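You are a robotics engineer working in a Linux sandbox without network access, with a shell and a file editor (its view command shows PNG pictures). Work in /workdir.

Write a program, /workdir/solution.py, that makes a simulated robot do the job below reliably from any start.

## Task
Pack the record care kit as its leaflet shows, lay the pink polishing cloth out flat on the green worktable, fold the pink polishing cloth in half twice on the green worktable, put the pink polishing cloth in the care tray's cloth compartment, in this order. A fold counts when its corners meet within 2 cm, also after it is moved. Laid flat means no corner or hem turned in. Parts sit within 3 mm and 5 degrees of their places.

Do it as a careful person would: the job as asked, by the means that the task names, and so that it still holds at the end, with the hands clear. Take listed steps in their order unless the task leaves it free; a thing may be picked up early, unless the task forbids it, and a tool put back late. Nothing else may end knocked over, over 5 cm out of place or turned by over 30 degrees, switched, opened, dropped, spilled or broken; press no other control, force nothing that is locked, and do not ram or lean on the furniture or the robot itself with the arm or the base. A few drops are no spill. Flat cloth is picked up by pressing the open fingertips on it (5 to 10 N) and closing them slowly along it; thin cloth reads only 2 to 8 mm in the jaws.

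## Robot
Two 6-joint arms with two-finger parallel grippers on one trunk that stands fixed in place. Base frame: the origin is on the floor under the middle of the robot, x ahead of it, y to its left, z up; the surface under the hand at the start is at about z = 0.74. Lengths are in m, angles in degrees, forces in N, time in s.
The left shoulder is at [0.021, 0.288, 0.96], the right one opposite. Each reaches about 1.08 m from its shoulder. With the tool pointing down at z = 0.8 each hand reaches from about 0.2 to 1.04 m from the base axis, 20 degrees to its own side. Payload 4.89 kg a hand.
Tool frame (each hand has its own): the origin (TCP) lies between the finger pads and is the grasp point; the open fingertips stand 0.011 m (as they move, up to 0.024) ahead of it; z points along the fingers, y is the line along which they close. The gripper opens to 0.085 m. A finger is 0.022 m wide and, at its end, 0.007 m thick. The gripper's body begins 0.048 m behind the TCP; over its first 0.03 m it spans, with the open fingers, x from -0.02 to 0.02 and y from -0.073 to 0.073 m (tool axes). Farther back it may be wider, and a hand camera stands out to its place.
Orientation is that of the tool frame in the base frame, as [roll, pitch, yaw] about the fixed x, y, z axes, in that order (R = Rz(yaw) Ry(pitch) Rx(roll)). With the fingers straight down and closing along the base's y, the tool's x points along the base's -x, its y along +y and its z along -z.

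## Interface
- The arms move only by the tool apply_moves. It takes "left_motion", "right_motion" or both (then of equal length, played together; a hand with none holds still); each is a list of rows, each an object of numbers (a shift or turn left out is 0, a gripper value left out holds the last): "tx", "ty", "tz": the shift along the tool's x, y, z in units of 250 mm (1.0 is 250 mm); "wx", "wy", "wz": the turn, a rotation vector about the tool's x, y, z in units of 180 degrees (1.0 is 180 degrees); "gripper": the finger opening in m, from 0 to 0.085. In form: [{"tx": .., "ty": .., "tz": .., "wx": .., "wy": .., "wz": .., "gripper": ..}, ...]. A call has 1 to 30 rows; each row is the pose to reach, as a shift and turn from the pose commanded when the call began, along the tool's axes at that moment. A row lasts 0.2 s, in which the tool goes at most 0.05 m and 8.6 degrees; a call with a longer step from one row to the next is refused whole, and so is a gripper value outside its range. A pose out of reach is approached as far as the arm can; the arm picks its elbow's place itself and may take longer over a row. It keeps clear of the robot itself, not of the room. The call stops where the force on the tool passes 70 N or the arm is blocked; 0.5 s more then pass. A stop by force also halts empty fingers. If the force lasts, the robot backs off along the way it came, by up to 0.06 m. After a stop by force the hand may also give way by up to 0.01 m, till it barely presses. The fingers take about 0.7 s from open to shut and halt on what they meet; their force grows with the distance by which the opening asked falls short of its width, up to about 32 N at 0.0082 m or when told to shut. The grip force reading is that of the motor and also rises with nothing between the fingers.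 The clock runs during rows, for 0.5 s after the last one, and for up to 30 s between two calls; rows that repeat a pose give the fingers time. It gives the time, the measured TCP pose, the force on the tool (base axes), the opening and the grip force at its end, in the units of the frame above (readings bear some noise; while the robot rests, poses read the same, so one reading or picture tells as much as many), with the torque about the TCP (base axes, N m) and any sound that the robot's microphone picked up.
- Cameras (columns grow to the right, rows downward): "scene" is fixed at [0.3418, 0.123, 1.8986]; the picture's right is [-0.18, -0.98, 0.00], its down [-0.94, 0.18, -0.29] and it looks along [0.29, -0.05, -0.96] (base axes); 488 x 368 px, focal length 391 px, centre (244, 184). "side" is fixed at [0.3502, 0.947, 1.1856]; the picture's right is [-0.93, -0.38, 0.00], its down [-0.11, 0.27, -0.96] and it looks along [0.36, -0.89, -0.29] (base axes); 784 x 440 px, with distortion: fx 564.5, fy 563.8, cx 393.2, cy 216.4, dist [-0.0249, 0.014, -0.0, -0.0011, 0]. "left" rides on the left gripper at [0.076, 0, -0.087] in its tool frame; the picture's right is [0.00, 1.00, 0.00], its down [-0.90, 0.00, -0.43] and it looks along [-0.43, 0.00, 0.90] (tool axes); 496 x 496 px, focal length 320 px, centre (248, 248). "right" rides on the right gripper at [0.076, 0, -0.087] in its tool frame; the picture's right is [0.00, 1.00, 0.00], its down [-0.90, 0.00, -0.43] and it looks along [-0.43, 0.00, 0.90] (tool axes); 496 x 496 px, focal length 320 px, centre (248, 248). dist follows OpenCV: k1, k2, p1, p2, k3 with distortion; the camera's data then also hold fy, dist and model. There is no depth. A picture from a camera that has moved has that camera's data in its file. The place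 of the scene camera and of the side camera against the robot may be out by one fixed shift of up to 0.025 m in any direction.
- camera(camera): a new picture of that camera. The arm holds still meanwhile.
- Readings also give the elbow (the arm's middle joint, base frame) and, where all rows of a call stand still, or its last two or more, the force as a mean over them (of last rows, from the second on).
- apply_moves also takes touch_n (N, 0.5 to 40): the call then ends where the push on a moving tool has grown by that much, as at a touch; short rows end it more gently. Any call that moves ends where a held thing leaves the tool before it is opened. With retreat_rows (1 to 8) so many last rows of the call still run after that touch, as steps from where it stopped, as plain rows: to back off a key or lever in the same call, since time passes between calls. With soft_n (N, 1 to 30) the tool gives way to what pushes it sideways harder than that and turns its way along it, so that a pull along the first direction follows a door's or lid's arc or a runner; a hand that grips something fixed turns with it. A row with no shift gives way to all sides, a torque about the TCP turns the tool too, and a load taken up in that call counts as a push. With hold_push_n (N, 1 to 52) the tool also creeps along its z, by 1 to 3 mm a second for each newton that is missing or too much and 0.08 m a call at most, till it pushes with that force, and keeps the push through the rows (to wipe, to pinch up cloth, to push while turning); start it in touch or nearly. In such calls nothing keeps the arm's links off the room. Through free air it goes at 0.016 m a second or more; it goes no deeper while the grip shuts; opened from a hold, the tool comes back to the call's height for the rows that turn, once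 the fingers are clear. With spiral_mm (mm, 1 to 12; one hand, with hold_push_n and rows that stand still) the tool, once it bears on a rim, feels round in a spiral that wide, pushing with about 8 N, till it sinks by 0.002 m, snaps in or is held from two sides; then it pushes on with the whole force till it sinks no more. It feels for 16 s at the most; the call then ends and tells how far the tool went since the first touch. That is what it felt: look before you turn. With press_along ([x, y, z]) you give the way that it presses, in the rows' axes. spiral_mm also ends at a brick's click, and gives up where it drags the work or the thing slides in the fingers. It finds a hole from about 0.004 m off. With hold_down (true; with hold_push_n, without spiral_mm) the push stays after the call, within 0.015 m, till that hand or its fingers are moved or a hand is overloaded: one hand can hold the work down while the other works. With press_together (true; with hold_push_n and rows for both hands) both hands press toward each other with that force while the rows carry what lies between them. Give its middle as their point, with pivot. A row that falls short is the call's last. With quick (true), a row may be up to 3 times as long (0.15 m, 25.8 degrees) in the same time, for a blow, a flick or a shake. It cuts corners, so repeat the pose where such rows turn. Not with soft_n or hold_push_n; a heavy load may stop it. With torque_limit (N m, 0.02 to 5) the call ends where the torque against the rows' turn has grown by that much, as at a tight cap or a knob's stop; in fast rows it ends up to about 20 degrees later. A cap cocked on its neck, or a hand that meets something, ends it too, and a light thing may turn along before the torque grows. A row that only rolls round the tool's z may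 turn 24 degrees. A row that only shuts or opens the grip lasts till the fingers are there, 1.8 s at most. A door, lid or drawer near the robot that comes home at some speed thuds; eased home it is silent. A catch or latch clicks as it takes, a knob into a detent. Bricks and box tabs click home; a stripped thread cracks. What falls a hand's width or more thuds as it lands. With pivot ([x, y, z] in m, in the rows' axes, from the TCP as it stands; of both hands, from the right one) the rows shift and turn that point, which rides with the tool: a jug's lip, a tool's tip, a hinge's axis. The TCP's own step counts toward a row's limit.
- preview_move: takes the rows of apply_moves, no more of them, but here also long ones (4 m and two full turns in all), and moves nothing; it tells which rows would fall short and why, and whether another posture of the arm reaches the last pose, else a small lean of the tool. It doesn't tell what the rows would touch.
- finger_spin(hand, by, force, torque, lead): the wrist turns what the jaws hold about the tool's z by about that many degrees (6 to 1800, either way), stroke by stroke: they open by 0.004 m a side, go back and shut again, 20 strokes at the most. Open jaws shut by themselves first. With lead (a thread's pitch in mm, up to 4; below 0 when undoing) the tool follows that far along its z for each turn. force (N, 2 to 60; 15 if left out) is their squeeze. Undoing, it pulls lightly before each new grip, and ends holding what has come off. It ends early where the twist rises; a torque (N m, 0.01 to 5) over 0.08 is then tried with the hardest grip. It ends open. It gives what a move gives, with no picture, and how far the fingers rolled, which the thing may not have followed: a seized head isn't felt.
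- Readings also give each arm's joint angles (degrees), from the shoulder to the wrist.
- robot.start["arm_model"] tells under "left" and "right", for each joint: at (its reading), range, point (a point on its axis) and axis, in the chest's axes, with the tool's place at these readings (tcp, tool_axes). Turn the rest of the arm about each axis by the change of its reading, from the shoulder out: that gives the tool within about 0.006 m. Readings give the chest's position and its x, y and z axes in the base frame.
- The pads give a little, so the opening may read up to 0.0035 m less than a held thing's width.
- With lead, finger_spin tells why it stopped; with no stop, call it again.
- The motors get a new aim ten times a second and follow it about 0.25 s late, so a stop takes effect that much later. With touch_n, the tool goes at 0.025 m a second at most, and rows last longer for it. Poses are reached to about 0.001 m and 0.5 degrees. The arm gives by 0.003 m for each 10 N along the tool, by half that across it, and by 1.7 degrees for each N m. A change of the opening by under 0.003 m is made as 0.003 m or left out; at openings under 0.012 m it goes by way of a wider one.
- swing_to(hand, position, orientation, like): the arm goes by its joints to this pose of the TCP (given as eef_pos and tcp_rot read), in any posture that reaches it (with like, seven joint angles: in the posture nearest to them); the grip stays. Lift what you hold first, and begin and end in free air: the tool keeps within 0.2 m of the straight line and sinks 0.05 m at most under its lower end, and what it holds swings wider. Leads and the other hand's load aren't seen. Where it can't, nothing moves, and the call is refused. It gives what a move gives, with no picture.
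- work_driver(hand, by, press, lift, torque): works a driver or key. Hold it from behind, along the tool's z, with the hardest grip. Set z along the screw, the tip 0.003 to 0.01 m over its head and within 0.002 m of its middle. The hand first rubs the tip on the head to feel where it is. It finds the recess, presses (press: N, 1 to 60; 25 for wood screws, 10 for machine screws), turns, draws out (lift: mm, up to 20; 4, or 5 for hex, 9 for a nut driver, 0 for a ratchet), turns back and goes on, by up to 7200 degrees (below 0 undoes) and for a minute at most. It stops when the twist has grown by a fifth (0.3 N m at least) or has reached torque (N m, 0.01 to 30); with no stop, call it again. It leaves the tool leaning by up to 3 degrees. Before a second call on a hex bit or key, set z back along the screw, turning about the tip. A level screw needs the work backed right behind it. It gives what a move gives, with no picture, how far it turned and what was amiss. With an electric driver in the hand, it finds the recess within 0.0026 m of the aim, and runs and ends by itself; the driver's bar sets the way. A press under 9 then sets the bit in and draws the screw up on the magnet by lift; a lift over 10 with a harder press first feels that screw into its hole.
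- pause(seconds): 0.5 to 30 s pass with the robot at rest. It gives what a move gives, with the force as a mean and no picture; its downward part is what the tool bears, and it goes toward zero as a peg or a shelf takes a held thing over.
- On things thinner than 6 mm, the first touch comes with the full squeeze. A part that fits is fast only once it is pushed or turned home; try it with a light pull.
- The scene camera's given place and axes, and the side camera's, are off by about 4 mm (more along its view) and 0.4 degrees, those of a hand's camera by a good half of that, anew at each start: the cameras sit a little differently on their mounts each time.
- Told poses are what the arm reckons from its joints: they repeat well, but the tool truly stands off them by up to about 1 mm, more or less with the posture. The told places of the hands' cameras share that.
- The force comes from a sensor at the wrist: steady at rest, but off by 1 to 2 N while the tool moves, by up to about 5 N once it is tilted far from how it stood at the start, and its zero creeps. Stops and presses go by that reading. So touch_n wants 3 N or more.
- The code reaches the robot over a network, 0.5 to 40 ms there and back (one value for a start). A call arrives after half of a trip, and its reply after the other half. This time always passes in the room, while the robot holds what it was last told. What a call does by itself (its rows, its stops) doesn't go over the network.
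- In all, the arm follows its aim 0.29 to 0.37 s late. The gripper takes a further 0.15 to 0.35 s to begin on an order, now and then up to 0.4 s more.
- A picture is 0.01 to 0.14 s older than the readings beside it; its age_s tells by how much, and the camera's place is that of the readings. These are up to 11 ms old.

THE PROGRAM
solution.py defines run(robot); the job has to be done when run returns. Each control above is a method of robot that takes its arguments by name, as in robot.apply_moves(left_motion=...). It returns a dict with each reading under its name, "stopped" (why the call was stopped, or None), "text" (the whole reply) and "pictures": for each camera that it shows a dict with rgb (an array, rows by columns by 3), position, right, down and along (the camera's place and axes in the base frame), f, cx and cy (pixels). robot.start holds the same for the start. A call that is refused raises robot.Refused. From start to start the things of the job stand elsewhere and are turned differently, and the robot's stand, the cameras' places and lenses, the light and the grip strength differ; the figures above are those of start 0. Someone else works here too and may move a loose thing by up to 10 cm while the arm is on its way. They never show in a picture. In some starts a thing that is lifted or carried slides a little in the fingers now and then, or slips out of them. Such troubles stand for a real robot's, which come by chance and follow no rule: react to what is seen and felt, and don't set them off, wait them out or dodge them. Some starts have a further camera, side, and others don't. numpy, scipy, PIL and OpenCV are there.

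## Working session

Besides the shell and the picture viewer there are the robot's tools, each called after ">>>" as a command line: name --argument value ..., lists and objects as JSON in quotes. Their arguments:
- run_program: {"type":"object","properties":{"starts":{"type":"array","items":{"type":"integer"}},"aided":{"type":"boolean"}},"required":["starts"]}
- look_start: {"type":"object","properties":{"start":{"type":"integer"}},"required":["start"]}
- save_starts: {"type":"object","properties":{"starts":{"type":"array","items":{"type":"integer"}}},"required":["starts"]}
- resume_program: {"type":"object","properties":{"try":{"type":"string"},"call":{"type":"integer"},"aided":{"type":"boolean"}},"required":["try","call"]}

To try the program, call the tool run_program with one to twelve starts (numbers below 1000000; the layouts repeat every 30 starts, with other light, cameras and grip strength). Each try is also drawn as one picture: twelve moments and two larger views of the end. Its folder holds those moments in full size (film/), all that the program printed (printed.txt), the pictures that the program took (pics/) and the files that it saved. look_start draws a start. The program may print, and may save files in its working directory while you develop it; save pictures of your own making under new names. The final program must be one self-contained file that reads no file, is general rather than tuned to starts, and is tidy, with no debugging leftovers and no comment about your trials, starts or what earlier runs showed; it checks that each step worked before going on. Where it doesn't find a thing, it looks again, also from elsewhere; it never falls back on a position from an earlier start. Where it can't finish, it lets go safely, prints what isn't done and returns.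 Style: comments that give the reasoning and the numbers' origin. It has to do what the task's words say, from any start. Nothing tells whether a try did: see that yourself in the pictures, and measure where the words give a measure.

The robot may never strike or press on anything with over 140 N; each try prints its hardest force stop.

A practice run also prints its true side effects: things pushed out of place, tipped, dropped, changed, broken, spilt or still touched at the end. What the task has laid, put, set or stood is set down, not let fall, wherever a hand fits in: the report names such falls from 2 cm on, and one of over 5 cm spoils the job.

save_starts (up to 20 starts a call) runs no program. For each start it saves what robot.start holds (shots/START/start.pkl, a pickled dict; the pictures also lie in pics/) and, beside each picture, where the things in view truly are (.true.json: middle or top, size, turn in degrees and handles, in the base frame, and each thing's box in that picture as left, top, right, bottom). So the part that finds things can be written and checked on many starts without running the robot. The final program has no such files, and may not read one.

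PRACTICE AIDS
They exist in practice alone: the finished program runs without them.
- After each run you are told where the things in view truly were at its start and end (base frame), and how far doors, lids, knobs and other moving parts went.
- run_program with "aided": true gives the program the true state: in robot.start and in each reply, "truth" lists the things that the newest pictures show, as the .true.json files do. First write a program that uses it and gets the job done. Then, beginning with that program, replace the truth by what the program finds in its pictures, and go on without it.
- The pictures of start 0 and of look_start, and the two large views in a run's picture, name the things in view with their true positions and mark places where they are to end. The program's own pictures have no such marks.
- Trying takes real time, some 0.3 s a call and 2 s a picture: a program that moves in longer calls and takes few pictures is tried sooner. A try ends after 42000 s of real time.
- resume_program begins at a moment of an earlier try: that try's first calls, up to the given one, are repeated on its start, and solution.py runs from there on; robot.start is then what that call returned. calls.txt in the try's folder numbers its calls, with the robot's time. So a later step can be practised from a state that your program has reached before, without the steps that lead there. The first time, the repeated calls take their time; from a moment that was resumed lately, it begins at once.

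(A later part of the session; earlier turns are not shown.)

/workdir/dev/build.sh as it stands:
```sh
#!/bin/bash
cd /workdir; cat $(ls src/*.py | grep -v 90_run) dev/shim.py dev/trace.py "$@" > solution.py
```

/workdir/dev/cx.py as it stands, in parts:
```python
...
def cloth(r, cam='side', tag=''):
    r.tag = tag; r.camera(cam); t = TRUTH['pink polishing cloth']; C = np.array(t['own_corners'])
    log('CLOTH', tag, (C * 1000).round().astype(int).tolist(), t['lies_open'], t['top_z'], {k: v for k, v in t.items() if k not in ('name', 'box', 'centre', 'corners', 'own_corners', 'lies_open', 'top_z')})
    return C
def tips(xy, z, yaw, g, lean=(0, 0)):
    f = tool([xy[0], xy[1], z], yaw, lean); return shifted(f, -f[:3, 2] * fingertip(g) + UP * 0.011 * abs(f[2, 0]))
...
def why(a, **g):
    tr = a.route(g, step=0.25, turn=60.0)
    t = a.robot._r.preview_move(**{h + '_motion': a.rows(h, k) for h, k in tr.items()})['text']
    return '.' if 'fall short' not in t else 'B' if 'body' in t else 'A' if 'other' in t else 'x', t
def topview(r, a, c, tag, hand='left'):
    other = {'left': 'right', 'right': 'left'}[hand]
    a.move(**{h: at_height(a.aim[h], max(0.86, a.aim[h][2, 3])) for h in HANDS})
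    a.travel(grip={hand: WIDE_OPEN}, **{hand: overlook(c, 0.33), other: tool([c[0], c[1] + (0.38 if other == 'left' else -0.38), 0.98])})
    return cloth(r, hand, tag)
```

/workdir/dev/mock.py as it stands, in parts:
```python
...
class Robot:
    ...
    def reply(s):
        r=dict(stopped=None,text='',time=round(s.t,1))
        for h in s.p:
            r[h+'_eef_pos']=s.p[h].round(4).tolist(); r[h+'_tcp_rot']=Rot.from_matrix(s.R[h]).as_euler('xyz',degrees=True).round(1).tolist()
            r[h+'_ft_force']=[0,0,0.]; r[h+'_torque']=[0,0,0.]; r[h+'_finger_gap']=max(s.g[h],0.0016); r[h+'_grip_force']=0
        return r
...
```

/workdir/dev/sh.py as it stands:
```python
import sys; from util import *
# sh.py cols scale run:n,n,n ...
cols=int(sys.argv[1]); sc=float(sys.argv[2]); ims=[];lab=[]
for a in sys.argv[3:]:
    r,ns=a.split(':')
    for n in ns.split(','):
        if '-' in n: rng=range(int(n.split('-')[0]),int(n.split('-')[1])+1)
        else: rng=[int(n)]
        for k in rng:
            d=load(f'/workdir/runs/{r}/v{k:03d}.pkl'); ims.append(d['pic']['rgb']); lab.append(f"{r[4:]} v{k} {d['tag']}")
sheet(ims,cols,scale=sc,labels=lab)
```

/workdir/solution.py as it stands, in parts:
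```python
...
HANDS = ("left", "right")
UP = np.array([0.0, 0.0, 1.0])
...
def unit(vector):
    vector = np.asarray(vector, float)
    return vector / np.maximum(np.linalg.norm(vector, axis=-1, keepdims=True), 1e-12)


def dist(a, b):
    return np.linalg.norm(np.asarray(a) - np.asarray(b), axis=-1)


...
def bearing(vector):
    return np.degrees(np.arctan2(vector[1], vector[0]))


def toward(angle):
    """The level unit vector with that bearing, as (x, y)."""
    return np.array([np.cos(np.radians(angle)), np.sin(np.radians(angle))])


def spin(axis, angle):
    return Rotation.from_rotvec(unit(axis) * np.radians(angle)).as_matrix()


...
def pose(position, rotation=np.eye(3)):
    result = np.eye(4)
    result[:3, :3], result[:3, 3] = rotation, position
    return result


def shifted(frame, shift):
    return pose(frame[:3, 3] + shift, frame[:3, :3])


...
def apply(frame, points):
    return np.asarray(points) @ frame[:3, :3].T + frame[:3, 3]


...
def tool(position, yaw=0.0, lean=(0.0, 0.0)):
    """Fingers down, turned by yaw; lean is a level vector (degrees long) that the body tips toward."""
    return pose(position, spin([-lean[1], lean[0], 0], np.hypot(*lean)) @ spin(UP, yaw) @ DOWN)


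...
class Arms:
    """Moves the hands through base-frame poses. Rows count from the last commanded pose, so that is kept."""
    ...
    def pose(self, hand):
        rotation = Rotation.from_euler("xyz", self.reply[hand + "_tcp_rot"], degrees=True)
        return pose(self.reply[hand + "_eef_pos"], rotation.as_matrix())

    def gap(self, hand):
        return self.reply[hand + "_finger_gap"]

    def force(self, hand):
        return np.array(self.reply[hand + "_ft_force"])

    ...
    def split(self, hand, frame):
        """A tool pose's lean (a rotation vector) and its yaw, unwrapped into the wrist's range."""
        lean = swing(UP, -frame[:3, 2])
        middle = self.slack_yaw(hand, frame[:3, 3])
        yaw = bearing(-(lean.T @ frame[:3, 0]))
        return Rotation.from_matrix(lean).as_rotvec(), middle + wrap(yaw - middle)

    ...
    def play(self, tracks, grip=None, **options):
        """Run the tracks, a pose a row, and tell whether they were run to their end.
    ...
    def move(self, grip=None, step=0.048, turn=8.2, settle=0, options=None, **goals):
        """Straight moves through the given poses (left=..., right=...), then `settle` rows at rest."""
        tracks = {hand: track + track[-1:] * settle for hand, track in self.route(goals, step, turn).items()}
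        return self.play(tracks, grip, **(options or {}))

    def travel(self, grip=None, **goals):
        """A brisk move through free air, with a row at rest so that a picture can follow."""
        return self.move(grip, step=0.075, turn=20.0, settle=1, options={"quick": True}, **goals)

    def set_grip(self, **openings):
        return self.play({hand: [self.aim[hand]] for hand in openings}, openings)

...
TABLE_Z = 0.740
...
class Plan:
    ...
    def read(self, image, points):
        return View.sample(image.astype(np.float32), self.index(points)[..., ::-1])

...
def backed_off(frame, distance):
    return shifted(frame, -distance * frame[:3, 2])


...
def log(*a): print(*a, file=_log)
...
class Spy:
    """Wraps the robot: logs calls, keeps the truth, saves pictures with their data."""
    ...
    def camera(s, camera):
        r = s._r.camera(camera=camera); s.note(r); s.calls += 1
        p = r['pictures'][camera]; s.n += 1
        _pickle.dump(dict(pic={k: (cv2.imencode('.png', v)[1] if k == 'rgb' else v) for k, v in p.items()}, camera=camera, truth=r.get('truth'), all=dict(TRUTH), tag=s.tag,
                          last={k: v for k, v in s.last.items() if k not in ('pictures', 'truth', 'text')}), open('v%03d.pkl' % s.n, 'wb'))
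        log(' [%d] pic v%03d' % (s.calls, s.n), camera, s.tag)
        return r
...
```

```bash
cd /workdir; grep -vE "pic v" runs/018_start18/log.txt | sed -e 's/  */ /g' | cut -c1-260; cd dev; python sh.py 3 0.7 018_start18:2-7
```

```text
CLOTH start [[378, 373, 742], [625, 381, 741], [631, 125, 741], [381, 146, 741]] 0.96 0.754 {}
 [2] apply 3 real 5/6 t 28.6 ('l', [0.4999, 0.2505, 0.8997], [179.7, -15.0, -179.8], [-0.7, 0.9, 0.2], 0.036) ('r', [0.4995, -0.1492, 0.9003], [-179.8, 0.2, -179.8], [-0.8, 0.2, -0.3], 0.036)
REACH y 0.11 .. .. .. .. .. 
left hand would fall short: row 3 (row 3: joint 6 at its end (1 is at the shoulder); short by 0.004 m and 2.0 degrees; another posture of the arm reaches the last pose)
REACH y 0.24 .. .. .. .. .A 
REACH y+20 0.11 .. .. .. .. .. 
REACH y+20 0.24 .. .. .. .. .. 
REACH y+45 0.11 .. .. .. .. .. 
left hand would fall short: row 3 (row 3: the arm would meet the robot's body; short by 0.112 m and 0.0 degrees; another posture of the arm reaches the last pose)
REACH y+45 0.24 .. .. .. BB BB 
REACH x leftfar 0.11 AA AA .. .A AA 
REACH x leftfar 0.24 .. AA AA AA AA 
REACH x leftnear 0.11 .x xx xx xx BB 
REACH x leftnear 0.24 xx xx BB BB BB 
REACH y-45 0.11 AA .. .. .. .. 
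REACH y-45 0.24 .. .. .. .. .. 
 [3] apply 14 real 12/66 t 33.4 ('l', [0.5019, 0.3682, 0.7929], [180.0, 0.5, 91.1], [0.3, 0.2, 0.3], 0.036) ('r', [0.506, 0.1456, 0.7934], [179.8, 0.3, -89.1], [0.3, -0.1, -0.2], 0.036)
 [4] apply 4 real 11/77 t 34.9 ('l', [0.5019, 0.3675, 0.7647], [179.8, -0.1, 91.1], [-3.1, -0.1, 11.9], 0.036) ('r', [0.5063, 0.1443, 0.7641], [179.9, 0.3, -89.2], [0.4, -0.8, 3.8], 0.0364)
 [5] apply 7 {'hold_push_n': 7} real 101/178 t 43.1 ('l', [0.5015, 0.367, 0.7661], [179.9, 0.2, 91.0], [0.6, 0.7, 2.8], 0.0029) ('r', [0.5066, 0.145, 0.7653], [-179.9, 0.2, -89.1], [-1.5, -0.8, 7.8], 0.0032)
PINCH True {'left': 0.0029, 'right': 0.0032}
CLOTH pinched [[393, 378, 741], [610, 378, 741], [615, 122, 741], [396, 134, 741]] 0.85 0.756 {}
CLOTH [[393, 378, 741], [610, 378, 741], [615, 122, 741], [396, 134, 741]] 0.85 0.756 {}
 [8] apply 5 real 18/199 t 44.9 ('l', [0.5021, 0.367, 0.9038], [179.9, 0.2, 91.0], [-0.2, -0.1, -0.4], 0.0029) ('r', [0.5065, 0.1448, 0.9016], [-179.9, 0.2, -89.1], [-0.4, 0.0, -0.2], 0.0023)
CLOTH lifted [[504, 378, 770], [511, 373, 769], [513, 122, 768], [511, 140, 766]] 0.09 0.894 {}
 [10] apply 11 real 28/228 t 47.8 ('l', [0.6315, 0.3669, 0.7709], [180.0, 0.2, 91.0], [-0.9, 0.0, 0.5], 0.0029) ('r', [0.6361, 0.1445, 0.7697], [180.0, 0.2, -89.1], [0.3, 0.1, 0.0], 0.0023)
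CLOTH laid [[527, 375, 741], [546, 376, 741], [553, 120, 742], [540, 144, 741]] 0.48 0.767 {}
 [12] apply 1 real 14/244 t 49.3 ('l', [0.6316, 0.3677, 0.7708], [179.9, -0.3, 91.0], [-0.2, 0.1, 0.6], 0.0248) ('r', [0.6361, 0.1444, 0.7695], [180.0, 0.2, -89.1], [0.9, -0.1, -0.4], 0.0245)
 [13] apply 2 real 6/250 t 50.4 ('l', [0.6316, 0.3675, 0.8599], [179.9, -0.3, 91.0], [-0.4, 0.2, -0.1], 0.0248) ('r', [0.6365, 0.1452, 0.8593], [180.0, 0.2, -89.1], [-1.0, 0.5, -0.1], 0.0245)
 [14] apply 6 {'quick': True} real 4/254 t 52.2 ('l', [0.62, 0.2564, 0.9697], [180.0, -12.0, 179.9], [-0.4, 0.7, 0.7], 0.0851) ('r', [0.5736, -0.123, 0.9799], [-179.9, -0.1, -179.9], [0.4, 1.5, 0.2], 0.0245)
CLOTH fold1 [[522, 371, 741], [546, 377, 741], [553, 120, 742], [540, 144, 741]] 0.5 0.769 {}
CLOTH [[522, 371, 741], [546, 377, 741], [553, 120, 742], [540, 144, 741]] 0.5 0.769 {}
```

View /tmp/m.png

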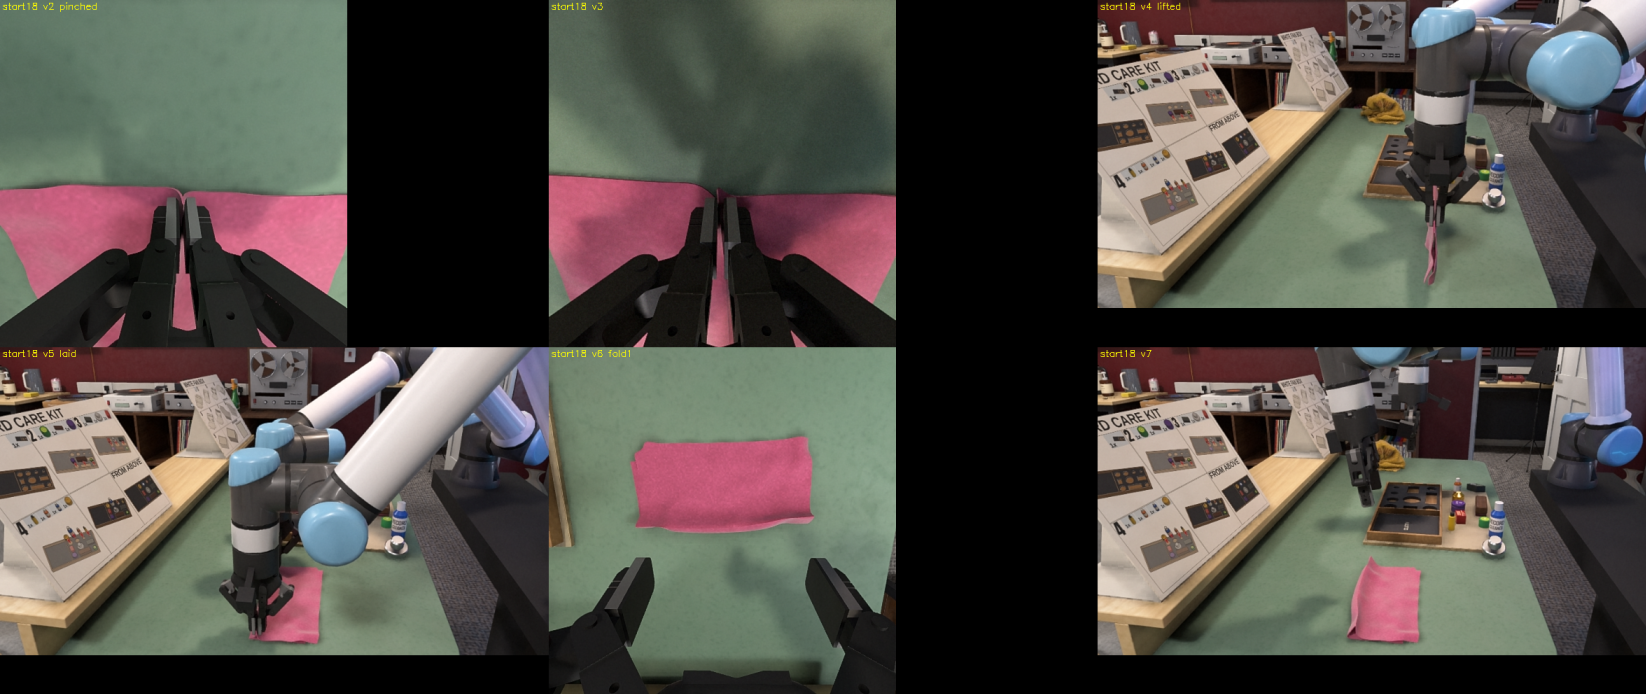

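```bash
cd /workdir/dev; cat >> cx.py <<'E'
def pinch(a, spots, force=7, slow=0.004, z=TABLE_Z, rest=0.002):
    "spots: hand -> (xy, yaw, g, lean); smooth closing"
    g = {h: s[2] for h, s in spots.items()}
    at = lambda dz: {h: tips(s[0], z + dz, s[1], s[2], s[3] if len(s) > 3 else (0, 0)) for h, s in spots.items()}
    ok = a.move(grip=g, **{h: [at(0.08)[h], at(0.03)[h]] for h in spots})
    ok = ok and a.play({h: [at(dz)[h] for dz in (0.015, 0.005, rest, rest)] for h in spots})
    steps = [None] * 3 + ([float(v) for v in np.arange(max(g.values()) - slow, 0.0119, -slow)] if slow else []) + [0.0]
    n = len(steps)
    a.play({h: [shifted(a.aim[h], a.aim[h][:3, 0] * 0.0002 * (min(i, n - 2) % 2)) for i in range(n)] for h in spots}, {h: steps for h in spots}, hold_push_n=force)
    log('PINCH', ok, {h: a.gap(h) for h in spots})
    return all(a.gap(h) > 0.0007 for h in spots)
def drape(a, hands, u, length, drag=0.035, lean=0, floor=TABLE_Z, low=0.006):
    "lower what hangs from the hands, moving along u"
    P = {h: a.aim[h] for h in hands}; u3 = np.array([*u, 0]); tr = {}
    for h in hands:
        tip = apply(P[h], [0, 0, 0.024]); tr[h] = []
        for s in list(np.linspace(0.1, 1, 10)) + [1.15, 1.3]:
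            t = min(s, 1); z = floor + low + (length - low) * (1 - t) ** 1.3
            p = tip + u3 * ((length + 0.01) * t + drag * (s - t) / 0.3); p[2] = z
            R = spin([-u[1], u[0], 0], lean * t) @ P[h][:3, :3]
            tr[h].append(pose(p - R[:, 2] * 0.024, R))
    return a.move(step=0.03, **tr)
E
cat > x2.py <<'E'
def run(robot):
    r = Spy(robot); a = Arms(r); C = cloth(r, tag='start'); c = C.mean(0)
    ml, mr = (C[0] + C[1])[:2] / 2, (C[2] + C[3])[:2] / 2; u = unit(ml - mr)
    if not pinch(a, {'left': (ml - 0.009 * u, bearing(-u), 0.032), 'right': (mr + 0.009 * u, bearing(u), 0.032)}): 
        cloth(r, 'left', 'failed'); cloth(r, 'right'); return
    cloth(r, 'left', 'pinched')
    a.move(step=0.03, **{h: shifted(a.aim[h], [0, 0, 0.115]) for h in HANDS})
    drape(a, HANDS, [1, 0], 0.11, lean=30); cloth(r, 'side', 'laid')
    a.set_grip(left=0.025, right=0.025)
    C = topview(r, a, c[:2] + [0.08, 0], 'fold1'); cloth(r)
    c = C.mean(0)[:2] + [0.06, 0]
    a.travel(left=tool([0.5, 0.62, 0.98]))
    ok = pinch(a, {'right': (c, 0, 0.04)}, 8, rest=0.004); cloth(r, 'right', 'pinched2')
    if not ok: return
    a.move(step=0.03, right=shifted(a.aim['right'], [0, 0, 0.115])); cloth(r, 'side', 'lifted2'); cloth(r, 'right')
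    drape(a, ['right'], [0, -1], 0.11, drag=0.03, lean=30); cloth(r, 'side', 'laid2')
    e = apply(a.aim['right'], [0, 0, 0.024])
    a.set_grip(right=0.03)
    C = topview(r, a, e[:2] + [0, 0.06], 'fold2', 'right'); cloth(r)
E
./build.sh dev/cx.py dev/x2.py; cd ..; python -m py_compile solution.py
```

```text
(no output)
```

>>> resume_program --try "008_start18" --call 21 --aided true

```text
start 18: the program ran to its end; ended at 74 s after 28 calls; force stops 0; side effects: none; picture: runs/019_start18/film.png
truly, at the start (base frame, m): record care tray middle [0.577, -0.2, 0.761], turned -90.0 degrees; blue cleaner bottle middle [0.342, -0.064, 0.796], turned 169.0 degrees; orange cleaner bottle middle [0.43, -0.385, 0.776], turned -93.0 degrees; yellow stylus brush middle [0.456, -0.088, 0.774], turned -86.0 degrees; silver record weight middle [0.357, 0.027, 0.767], turned 42.0 degrees; black stylus scale middle [0.365, -0.433, 0.758], turned -65.0 degrees; walnut record brush middle [0.365, -0.24, 0.765], turned -94.0 degrees; green bubble level middle [0.365, -0.125, 0.76], turned -91.0 degrees; brass spindle adapter middle [0.43, -0.31, 0.765], turned -88.0 degrees; red stylus box middle [0.43, -0.148, 0.762], turned -85.0 degrees; purple stylus gel pot middle [0.433, -0.232, 0.762], turned -95.0 degrees; pink polishing cloth middle [0.684, 0.341, 0.757], its own corners [[0.651, 0.445, 0.741], [0.697, 0.396, 0.748], [0.798, 0.308, 0.741], [0.592, 0.284, 0.741]], 34% lying open; green worktable top [0.62, -0.18, 0.74], turned -90.0 degrees; care tray's cloth compartment top [0.577, -0.079, 0.755], turned -90.0 degrees; beige work board middle [0.505, -0.2, 0.744], turned -90.0 degrees
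truly, at the end (base frame, m): record care tray middle [0.577, -0.2, 0.761], turned -90.0 degrees; blue cleaner bottle middle [0.342, -0.064, 0.796], turned 169.0 degrees; orange cleaner bottle middle [0.43, -0.385, 0.776], turned -93.0 degrees; yellow stylus brush middle [0.456, -0.088, 0.774], turned -86.0 degrees; silver record weight middle [0.357, 0.027, 0.767], turned 42.0 degrees; black stylus scale middle [0.365, -0.433, 0.758], turned -65.0 degrees; walnut record brush middle [0.365, -0.24, 0.765], turned -94.0 degrees; green bubble level middle [0.365, -0.125, 0.76], turned -91.0 degrees; brass spindle adapter middle [0.43, -0.31, 0.765], turned -88.0 degrees; red stylus box middle [0.43, -0.148, 0.762], turned -85.0 degrees; purple stylus gel pot middle [0.433, -0.232, 0.762], turned -95.0 degrees; pink polishing cloth middle [0.606, 0.166, 0.749], its own corners [[0.538, 0.211, 0.749], [0.63, 0.282, 0.741], [0.59, 0.092, 0.741], [0.545, 0.167, 0.741]], 32% lying open; green worktable top [0.62, -0.18, 0.74], turned -90.0 degrees; care tray's cloth compartment top [0.577, -0.079, 0.755], turned -90.0 degrees; care kit leaflet middle [1.008, 0.253, 0.975], turned -91.0 degrees
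```

```bash
cd /workdir; grep -vE "pic v" runs/019_start18/log.txt | sed -e 's/  */ /g' | cut -c1-230 | grep -E "CLOTH|PINCH|hold_push"; cd dev; python sh.py 4 0.6 019_start18:3,5,7,9,4,6,8,10
```

```text
CLOTH start [[378, 373, 742], [625, 381, 741], [631, 125, 741], [381, 146, 741]] 0.96 0.754 {}
 [4] apply 9 {'hold_push_n': 7} real 95/111 t 41.0 ('l', [0.5017, 0.3679, 0.7661], [179.8, -0.1, 90.9], [0.3, -0.8, 1.6], 0.0029) ('r', [0.5058, 0.145, 0.7651], [-179.8, 0.3, -89.2], [-0.6, 1.3, 6.8], 0.0023)
PINCH True {'left': 0.0029, 'right': 0.0023}
CLOTH pinched [[392, 376, 741], [611, 378, 741], [614, 122, 741], [397, 137, 741]] 0.85 0.756 {}
CLOTH laid [[547, 385, 741], [544, 377, 741], [544, 121, 742], [536, 140, 741]] 0.49 0.757 {}
CLOTH fold1 [[547, 386, 741], [545, 377, 741], [540, 125, 742], [532, 145, 741]] 0.51 0.755 {}
CLOTH [[547, 386, 741], [545, 377, 741], [540, 125, 742], [532, 145, 741]] 0.51 0.755 {}
 [17] apply 11 {'hold_push_n': 8} real 80/296 t 65.1 ('r', [0.6017, 0.2596, 0.7652], [179.8, 0.1, -180.0], [-0.8, 0.5, 8.4], 0.0029)
PINCH True {'right': 0.0029}
CLOTH pinched2 [[545, 368, 742], [547, 373, 741], [539, 135, 742], [532, 169, 741]] 0.44 0.762 {}
CLOTH lifted2 [[543, 269, 744], [601, 363, 741], [588, 150, 742], [544, 230, 747]] 0.3 0.867 {}
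CLOTH [[543, 269, 744], [601, 363, 741], [587, 150, 742], [544, 230, 747]] 0.3 0.867 {}
CLOTH laid2 [[539, 212, 753], [631, 282, 741], [589, 98, 740], [546, 175, 742]] 0.3 0.778 {}
CLOTH fold2 [[538, 211, 749], [630, 282, 741], [590, 92, 741], [545, 167, 741]] 0.32 0.775 {}
CLOTH [[538, 211, 749], [630, 282, 741], [590, 92, 741], [545, 167, 741]] 0.32 0.775 {}
```

View /tmp/m.png

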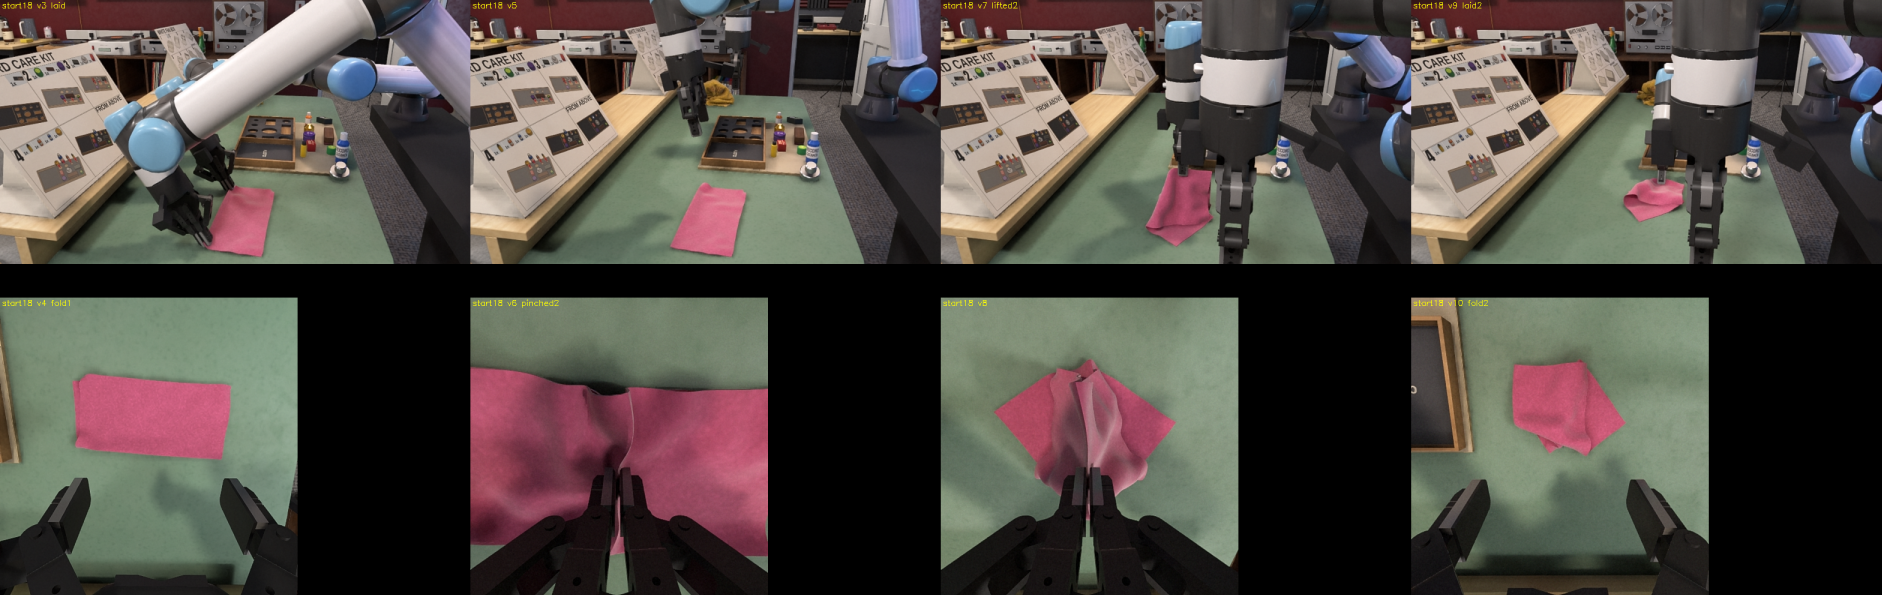

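```bash
cd /workdir; sed -n 20,40p runs/019_start18/calls.txt | tr '\n' ';'; cd dev; cat >> cx.py <<'E'
def scoop(a, h, edge, out, depth=0.022, outside=0.006, force=6, z=TABLE_Z, flip=False, slow=True):
    "one finger on the cloth `depth` inside the edge and still; the other comes in from the table"
    g = depth + outside; c0 = edge + out * (outside - depth) / 2; yaw = bearing(out) + (90 if flip else -90)
    at = lambda dz: tips(c0, z + dz, yaw, g)
    a.move(grip={h: g}, **{h: [at(0.08), at(0.03)]}); a.play({h: [at(dz) for dz in (0.015, 0.005, 0.0, 0.0)]})
    steps = [g] * 3 + ([float(v) for v in np.arange(g - 0.008, 0.0119, -0.008)] if slow else []) + [0.0]
    a.play({h: [a.aim[h] for s in steps]}, {h: steps}, hold_push_n=force)
    log('SCOOP', a.gap(h)); return a.gap(h) > 0.0007
def arc(a, ends, height, lean=0, n=12, dyaw={}, part=(0, 1), P={}):
    if part[0] == 0: P.clear(); P.update({h: a.aim[h] for h in ends})
    tr = {}
    for h, e in ends.items():
        t0 = apply(P[h], [0, 0, 0.024]); u = unit((e - t0)[:2]); tr[h] = []
        for s in np.arange(int(n * part[0]) + 1, int(n * part[1]) + 1) / n:
            p = t0 + (e - t0) * (1 - np.cos(np.pi * s)) / 2 + UP * height * np.sin(np.pi * s)
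            R = spin([-u[1], u[0], 0], lean * s) @ spin(UP, dyaw.get(h, 0) * s) @ P[h][:3, :3]
            tr[h].append(pose(p - R[:, 2] * 0.024, R))
    return a.move(**tr)
E
cat > x3.py <<'E'
def run(robot):
    r = Spy(robot); a = Arms(r); C = cloth(r, tag='start')
    a.travel(left=tool([0.45, 0.66, 1.02]))
    e = np.array([0.600, 0.381]); u = unit([0.0, 1.0])
    ok = scoop(a, 'right', e, u); cloth(r, 'right', 'pinched')
    if not ok: return
    end = np.array([0.595, 0.150, 0.755])
    arc(a, {'right': end}, 0.085, 35, part=(0, .5)); cloth(r, 'side', 'mid'); cloth(r, 'right')
    arc(a, {'right': end}, 0.085, 35, part=(.5, 1)); cloth(r, 'side', 'end'); cloth(r, 'right')
    a.set_grip(right=0.02); a.move(right=backed_off(a.aim['right'], 0.04))
    C = topview(r, a, np.array([0.6, 0.19]), 'fold2', 'right'); cloth(r)
    for d in (90, 0, 135):
      for lean in (0, 12, 20):
        u = toward(d); c = np.array([0.58, 0.22])
        def P(sep): return dict(left=tips(c + u * sep / 2, 0.83, d + 180 + 45, 0, lean * u), right=tips(c - u * sep / 2, 0.83, d - 45, 0, -lean * u))
        ok = a.move(grip={h: 0.0 for h in HANDS}, **P(0.32)); last = None
        for sep in (0.24, 0.2, 0.17, 0.15, 0.13, 0.11):
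            if not ok or not a.move(step=0.02, **P(sep)): break
            last = sep
        log('SEP', d, lean, last, dist(a.pose('left')[:3, 3], a.pose('right')[:3, 3]), why(a, **P(0.1))[1][:200])
        a.move(**P(0.32))
E
./build.sh dev/cx.py dev/x3.py; cd ..; python -m py_compile solution.py
```

```text
20 27.3 s camera;21 27.3 s camera;22 27.3 s camera;23 30.8 s apply_moves;24 32.3 s apply_moves;25 41.0 s apply_moves;26 41.0 s camera;27 42.5 s apply_moves;28 45.7 s apply_moves;29 45.7 s camera;30 47.2 s apply_moves;31 48.1 s apply_moves;32 50.7 s apply_moves;33 50.7 s camera;34 50.7 s camera;35 52.8 s apply_moves;36 55.7 s apply_moves;37 57.2 s apply_moves;38 65.1 s apply_moves;39 65.1 s camera;40 66.6 s apply_moves;
```

>>> resume_program --try "019_start18" --call 34 --aided true

```text
start 18: the program crashed; ended at 56 s after 4 calls; force stops 0; side effects: none; picture: runs/020_start18/film.png
truly, at the start (base frame, m): record care tray middle [0.577, -0.2, 0.761], turned -90.0 degrees; blue cleaner bottle middle [0.342, -0.064, 0.796], turned 169.0 degrees; orange cleaner bottle middle [0.43, -0.385, 0.776], turned -93.0 degrees; yellow stylus brush middle [0.456, -0.088, 0.774], turned -86.0 degrees; silver record weight middle [0.357, 0.027, 0.767], turned 42.0 degrees; black stylus scale middle [0.365, -0.433, 0.758], turned -65.0 degrees; walnut record brush middle [0.365, -0.24, 0.765], turned -94.0 degrees; green bubble level middle [0.365, -0.125, 0.76], turned -91.0 degrees; brass spindle adapter middle [0.43, -0.31, 0.765], turned -88.0 degrees; red stylus box middle [0.43, -0.148, 0.762], turned -85.0 degrees; purple stylus gel pot middle [0.433, -0.232, 0.762], turned -95.0 degrees; pink polishing cloth middle [0.684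, 0.341, 0.757], its own corners [[0.651, 0.445, 0.741], [0.697, 0.396, 0.748], [0.798, 0.308, 0.741], [0.592, 0.284, 0.741]], 34% lying open; green worktable top [0.62, -0.18, 0.74], turned -90.0 degrees; care tray's cloth compartment top [0.577, -0.079, 0.755], turned -90.0 degrees; beige work board middle [0.505, -0.2, 0.744], turned -90.0 degrees
truly, at the end (base frame, m): record care tray middle [0.577, -0.2, 0.761], turned -90.0 degrees; blue cleaner bottle middle [0.342, -0.064, 0.796], turned 169.0 degrees; orange cleaner bottle middle [0.43, -0.385, 0.776], turned -93.0 degrees; yellow stylus brush middle [0.456, -0.088, 0.774], turned -86.0 degrees; silver record weight middle [0.357, 0.027, 0.767], turned 42.0 degrees; black stylus scale middle [0.365, -0.433, 0.758], turned -65.0 degrees; walnut record brush middle [0.365, -0.24, 0.765], turned -94.0 degrees; green bubble level middle [0.365, -0.125, 0.76], turned -91.0 degrees; brass spindle adapter middle [0.43, -0.31, 0.765], turned -88.0 degrees; red stylus box middle [0.43, -0.148, 0.762], turned -85.0 degrees; purple stylus gel pot middle [0.433, -0.232, 0.762], turned -95.0 degrees; pink polishing cloth middle [0.599, 0.256, 0.743], its own corners [[0.547, 0.386, 0.741], [0.545, 0.377, 0.741], [0.54, 0.125, 0.742], [0.532, 0.145, 0.741]], 51% lying open; green worktable top [0.62, -0.18, 0.74], turned -90.0 degrees; care tray's cloth compartment top [0.577, -0.079, 0.755], turned -90.0 degrees; care kit leaflet middle [1.008, 0.253, 0.975], turned -91.0 degrees
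Traceback (most recent call last):
  File "solution.py", line 1611, in run
    ok = scoop(a, 'right', e, u); cloth(r, 'right', 'pinched')
  File "solution.py", line 1593, in scoop
    a.move(grip={h: g}, **{h: [at(0.08), at(0.03)]}); a.play({h: [at(dz) for dz in (0.015, 0.005, 0.0, 0.0)]})
                                                      ~~~~~~^^^^^^^^^^^^^^^^^^^^^^^^^^^^^^^^^^^^^^^^^^^^^^^^^^
  File "solution.py", line 197, in play
    self.reply = self.robot.apply_moves(**motions, **options)
                 ~~~~~~~~~~~~~~~~~~~~~~^^^^^^^^^^^^^^^^^^^^^^
  File "solution.py", line 1499, in call
    t0 = _time.time(); r = f(**kw); s.last = r; s.calls += 1
                           ~^^^^^^
Refused: row 1 steps farther than a row can; nothing moved
```

```bash
cd /workdir; grep -vE "pic v" runs/020_start18/log.txt | sed -e 's/  */ /g' | cut -c1-260
```

```text
CLOTH start [[547, 386, 741], [545, 377, 741], [540, 125, 742], [532, 145, 741]] 0.51 0.755 {}
 [2] apply 7 {'quick': True} real 5/6 t 52.9 ('l', [0.4496, 0.66, 1.0187], [180.0, 0.3, -179.9], [-0.2, -0.1, 0.2], 0.0851)
 [3] apply 13 real 8/14 t 55.7 ('r', [0.5979, 0.3209, 0.8585], [179.6, 0.0, 180.0], [1.0, -0.1, 0.1], 0.0284)
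```

```bash
cd /workdir/dev; python - <<'E'
s=open('x3.py').read()
a,b=s.split("    for d in (90")
a=a.replace("    a.travel(left=tool([0.45, 0.66, 1.02]))\n","    a.travel(right=tool([0.5, -0.3, 1.02]))\n").replace("'right'","'left'").replace("a.set_grip(right","a.set_grip(left").replace("a.move(right","a.move(left")
open('x3.py','w').write(a+"    for d in (90"+b.replace("[0.58, 0.22]","[0.52, 0.2]"))
E
./build.sh dev/cx.py dev/x3.py; cd ..; python -m py_compile solution.py
```

```text
(no output)
```

>>> resume_program --try "019_start18" --call 34 --aided true

```text
start 18: the program ran to its end; ended at 59 s after 6 calls; force stops 0; side effects: care cloth is still touched; picture: runs/021_start18/film.png
truly, at the start (base frame, m): record care tray middle [0.577, -0.2, 0.761], turned -90.0 degrees; blue cleaner bottle middle [0.342, -0.064, 0.796], turned 169.0 degrees; orange cleaner bottle middle [0.43, -0.385, 0.776], turned -93.0 degrees; yellow stylus brush middle [0.456, -0.088, 0.774], turned -86.0 degrees; silver record weight middle [0.357, 0.027, 0.767], turned 42.0 degrees; black stylus scale middle [0.365, -0.433, 0.758], turned -65.0 degrees; walnut record brush middle [0.365, -0.24, 0.765], turned -94.0 degrees; green bubble level middle [0.365, -0.125, 0.76], turned -91.0 degrees; brass spindle adapter middle [0.43, -0.31, 0.765], turned -88.0 degrees; red stylus box middle [0.43, -0.148, 0.762], turned -85.0 degrees; purple stylus gel pot middle [0.433, -0.232, 0.762], turned -95.0 degrees; pink polishing cloth middle [0.684, 0.341, 0.757], its own corners [[0.651, 0.445, 0.741], [0.697, 0.396, 0.748], [0.798, 0.308, 0.741], [0.592, 0.284, 0.741]], 34% lying open; green worktable top [0.62, -0.18, 0.74], turned -90.0 degrees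; care tray's cloth compartment top [0.577, -0.079, 0.755], turned -90.0 degrees; beige work board middle [0.505, -0.2, 0.744], turned -90.0 degrees
truly, at the end (base frame, m): record care tray middle [0.577, -0.2, 0.761], turned -90.0 degrees; blue cleaner bottle middle [0.342, -0.064, 0.796], turned 169.0 degrees; orange cleaner bottle middle [0.43, -0.385, 0.776], turned -93.0 degrees; yellow stylus brush middle [0.456, -0.088, 0.774], turned -86.0 degrees; silver record weight middle [0.357, 0.027, 0.767], turned 42.0 degrees; black stylus scale middle [0.365, -0.433, 0.758], turned -65.0 degrees; walnut record brush middle [0.365, -0.24, 0.765], turned -94.0 degrees; green bubble level middle [0.365, -0.125, 0.76], turned -91.0 degrees; brass spindle adapter middle [0.43, -0.31, 0.765], turned -88.0 degrees; red stylus box middle [0.43, -0.148, 0.762], turned -85.0 degrees; purple stylus gel pot middle [0.433, -0.232, 0.762], turned -95.0 degrees; pink polishing cloth middle [0.599, 0.263, 0.744], its own corners [[0.563, 0.399, 0.743], [0.546, 0.385, 0.741], [0.541, 0.131, 0.742], [0.532, 0.15, 0.741]], 48% lying open; green worktable top [0.62, -0.18, 0.74], turned -90.0 degrees; care tray's cloth compartment top [0.577, -0.079, 0.755], turned -90.0 degrees; beige work board middle [0.505, -0.2, 0.744], turned -90.0 degrees; care kit leaflet middle [1.008, 0.253, 0.975], turned -91.0 degrees
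```

```bash
cd /workdir; grep -vE "pic v" runs/021_start18/log.txt | sed -e 's/  */ /g' | cut -c1-260; cd dev; python sh.py 2 0.8 021_start18:1,2
```

```text
CLOTH start [[547, 386, 741], [545, 377, 741], [540, 125, 742], [532, 145, 741]] 0.51 0.755 {}
 [2] apply 4 {'quick': True} real 5/6 t 52.2 ('r', [0.5, -0.2997, 1.0198], [180.0, 0.0, 180.0], [1.1, 1.4, -0.1], 0.0252)
 [3] apply 6 real 5/11 t 54.1 ('l', [0.6003, 0.3738, 0.7931], [179.9, 0.1, -180.0], [-0.2, -0.1, 0.7], 0.0275)
 [4] apply 4 real 9/20 t 55.6 ('l', [0.601, 0.3727, 0.766], [-179.9, 0.1, 180.0], [-1.6, -0.1, 7.9], 0.0281)
 [5] apply 6 {'hold_push_n': 6} real 43/63 t 58.9 ('l', [0.6013, 0.3733, 0.7669], [180.0, 0.1, 180.0], [-1.4, 0.1, 5.9], 0.0004)
SCOOP 0.0004
CLOTH pinched [[563, 399, 743], [546, 385, 741], [541, 131, 742], [532, 150, 741]] 0.48 0.764 {}
```

View /tmp/m.png

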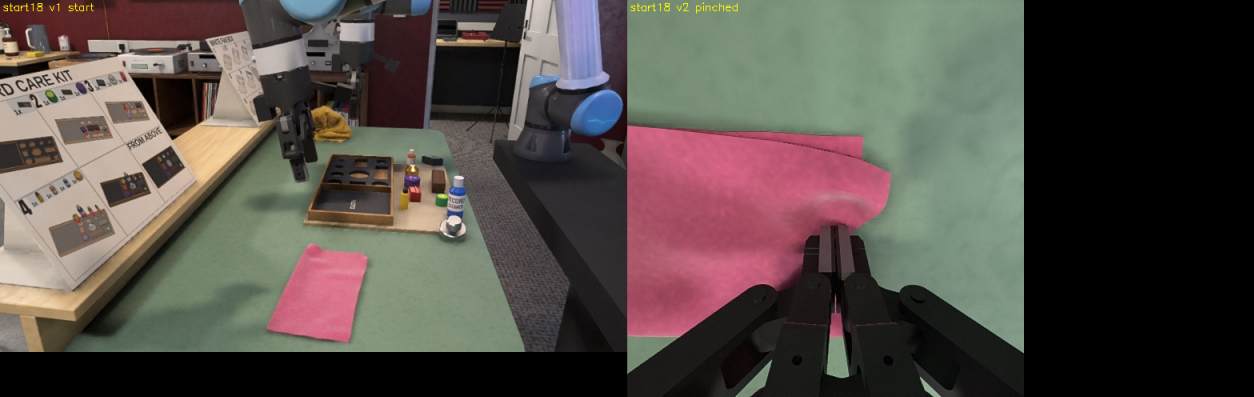

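```bash
cd /workdir/dev; cat > x4.py <<'E'
def run(robot):
    r = Spy(robot); a = Arms(r)
    a.move(left=tool([.5, .42, .98]), right=tool([.5, -.05, .98]))
    for d, leans in ((90, ((0, 0), (10, 10), (18, 18), (0, 30), (30, 0))), (125, ((10, 10), (18, 18), (0, 30), (30, 0))), (45, ((0, 0), (18, 18), (0, 30), (30, 0))), (20, ((0, 0), (18, 18))), (0, ((0, 0), (18, 18)))):
      for ll, lr in leans:
        u = toward(d); c = np.array([0.54, 0.2])
        def P(sep): return dict(left=tips(c + u * sep / 2, 0.88, d + 180 + 45, 0, ll * u), right=tips(c - u * sep / 2, 0.88, d - 45, 0, -lr * u))
        ok = a.move(grip={h: 0.0 for h in HANDS}, **P(0.30)); last = None
        for sep in (0.24, 0.2, 0.17, 0.15, 0.13, 0.115, 0.10):
            pv = why(a, **P(sep))[0]
            if not ok or not a.move(step=0.02, **P(sep)): break
            last = sep
        log('SEP', d, ll, lr, last, '%.3f' % dist(*[apply(a.pose(h), [0, 0, .024]) for h in HANDS]), pv, a.reply['stopped'], a.force('left'), why(a, **P(sep))[1][:200])
        if (ll, lr) == (18, 18) or (ll, lr) == (0, 0): r.camera('scene')
        a.move(**P(0.30))
E
./build.sh dev/cx.py dev/x4.py; cd ..; python -m py_compile solution.py
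```

```text
(no output)
```

>>> run_program --starts '[18]' --aided true

```text
start 18: the program ran to its end; ended at 149 s after 272 calls; force stops 0; side effects: none; picture: runs/022_start18/film.png
truly, at the start (base frame, m): record care tray middle [0.577, -0.2, 0.761], turned -90.0 degrees; blue cleaner bottle middle [0.342, -0.064, 0.796], turned 169.0 degrees; orange cleaner bottle middle [0.43, -0.385, 0.776], turned -93.0 degrees; yellow stylus brush middle [0.456, -0.088, 0.774], turned -86.0 degrees; silver record weight middle [0.357, 0.027, 0.767], turned 42.0 degrees; black stylus scale middle [0.365, -0.433, 0.758], turned -65.0 degrees; walnut record brush middle [0.365, -0.24, 0.765], turned -94.0 degrees; green bubble level middle [0.365, -0.125, 0.76], turned -91.0 degrees; brass spindle adapter middle [0.43, -0.31, 0.765], turned -88.0 degrees; red stylus box middle [0.43, -0.148, 0.762], turned -85.0 degrees; purple stylus gel pot middle [0.433, -0.232, 0.762], turned -95.0 degrees; pink polishing cloth middle [0.684, 0.341, 0.757], its own corners [[0.651, 0.445, 0.741], [0.697, 0.396, 0.748], [0.798, 0.308, 0.741], [0.592, 0.284, 0.741]], 34% lying open; green worktable top [0.62, -0.18, 0.74], turned -90.0 degrees; care tray's cloth compartment top [0.577, -0.079, 0.755], turned -90.0 degrees; beige work board middle [0.505, -0.2, 0.744], turned -90.0 degrees
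truly, at the end (base frame, m): record care tray middle [0.577, -0.2, 0.761], turned -90.0 degrees; blue cleaner bottle middle [0.342, -0.064, 0.796], turned 169.0 degrees; orange cleaner bottle middle [0.43, -0.385, 0.776], turned -93.0 degrees; yellow stylus brush middle [0.456, -0.088, 0.774], turned -86.0 degrees; silver record weight middle [0.357, 0.027, 0.767], turned 42.0 degrees; black stylus scale middle [0.365, -0.433, 0.758], turned -65.0 degrees; walnut record brush middle [0.365, -0.24, 0.765], turned -94.0 degrees; green bubble level middle [0.365, -0.125, 0.76], turned -91.0 degrees; brass spindle adapter middle [0.43, -0.31, 0.765], turned -88.0 degrees; red stylus box middle [0.43, -0.148, 0.762], turned -85.0 degrees; purple stylus gel pot middle [0.433, -0.232, 0.762], turned -95.0 degrees; pink polishing cloth middle [0.684, 0.341, 0.757], its own corners [[0.651, 0.445, 0.741], [0.697, 0.396, 0.748], [0.798, 0.308, 0.741], [0.592, 0.284, 0.741]], 34% lying open; green worktable top [0.62, -0.18, 0.74], turned -90.0 degrees; care tray's cloth compartment top [0.577, -0.079, 0.755], turned -90.0 degrees; care kit leaflet middle [1.008, 0.253, 0.975], turned -91.0 degrees; beige work board middle [0.505, -0.2, 0.744], turned -90.0 degrees
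```

```bash
cd /workdir; grep SEP runs/022_start18/log.txt | tr -d '\n' | sed 's/SEP/\nSEP/g' | cut -c1-230
```

```text
SEP 90 0 0 0.1 0.101 . None [0.6 5.4 0.4] every row is in reach
SEP 90 10 10 0.1 0.100 . None [ 0.1  0.1 -0.3] every row is in reach
SEP 90 18 18 0.1 0.100 . None [ 0.5  0.2 -0.9] every row is in reach
SEP 90 0 30 0.1 0.100 . None [-0.6  0.2 -0.1] every row is in reach
SEP 90 30 0 0.1 0.100 . None [ 0.5 -0.2 -0.8] every row is in reach
SEP 125 10 10 0.1 0.101 . None [ 0.3 -0.1 -0.3] every row is in reach
SEP 125 18 18 0.1 0.099 . None [ 0.3 -0.2 -0.2] every row is in reach
SEP 125 0 30 0.1 0.100 . None [-0.4  0.3  0.4] every row is in reach
SEP 125 30 0 0.1 0.100 . None [ 0.8 -0.5 -0.7] every row is in reach
SEP 45 0 0 0.1 0.102 . None [ 0.   1.  -0.1] every row is in reach
SEP 45 18 18 0.1 0.100 . None [0.5 0.6 0.1] every row is in reach
SEP 45 0 30 0.1 0.100 . None [ 0.2  0.5 -0.4] every row is in reach
SEP 45 30 0 0.1 0.100 . None [ 0.3 -0.2 -0.3] every row is in reach
SEP 20 0 0 0.17 0.175 . stopped in row 1 (left hand): the arm was blocked (arm near the other arm); the commanded pose is now the measured one [0.1 0.1 0.3] left hand would fall short: row 1 (row 1: the arm would meet the other ar
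SEP 20 18 18 0.1 0.100 . None [0.  0.6 0.1] every row is in reach
SEP 0 0 0 0.2 0.201 A stopped in row 1 (left hand): the arm was blocked (arm near the other arm); the commanded pose is now the measured one [ 0.2  0.  -0.4] left hand would fall short: row 1 (row 1: the arm would meet the other a
SEP 0 18 18 None 0.300 . None [-0.2  0.6  0. ] every row is in reach
```

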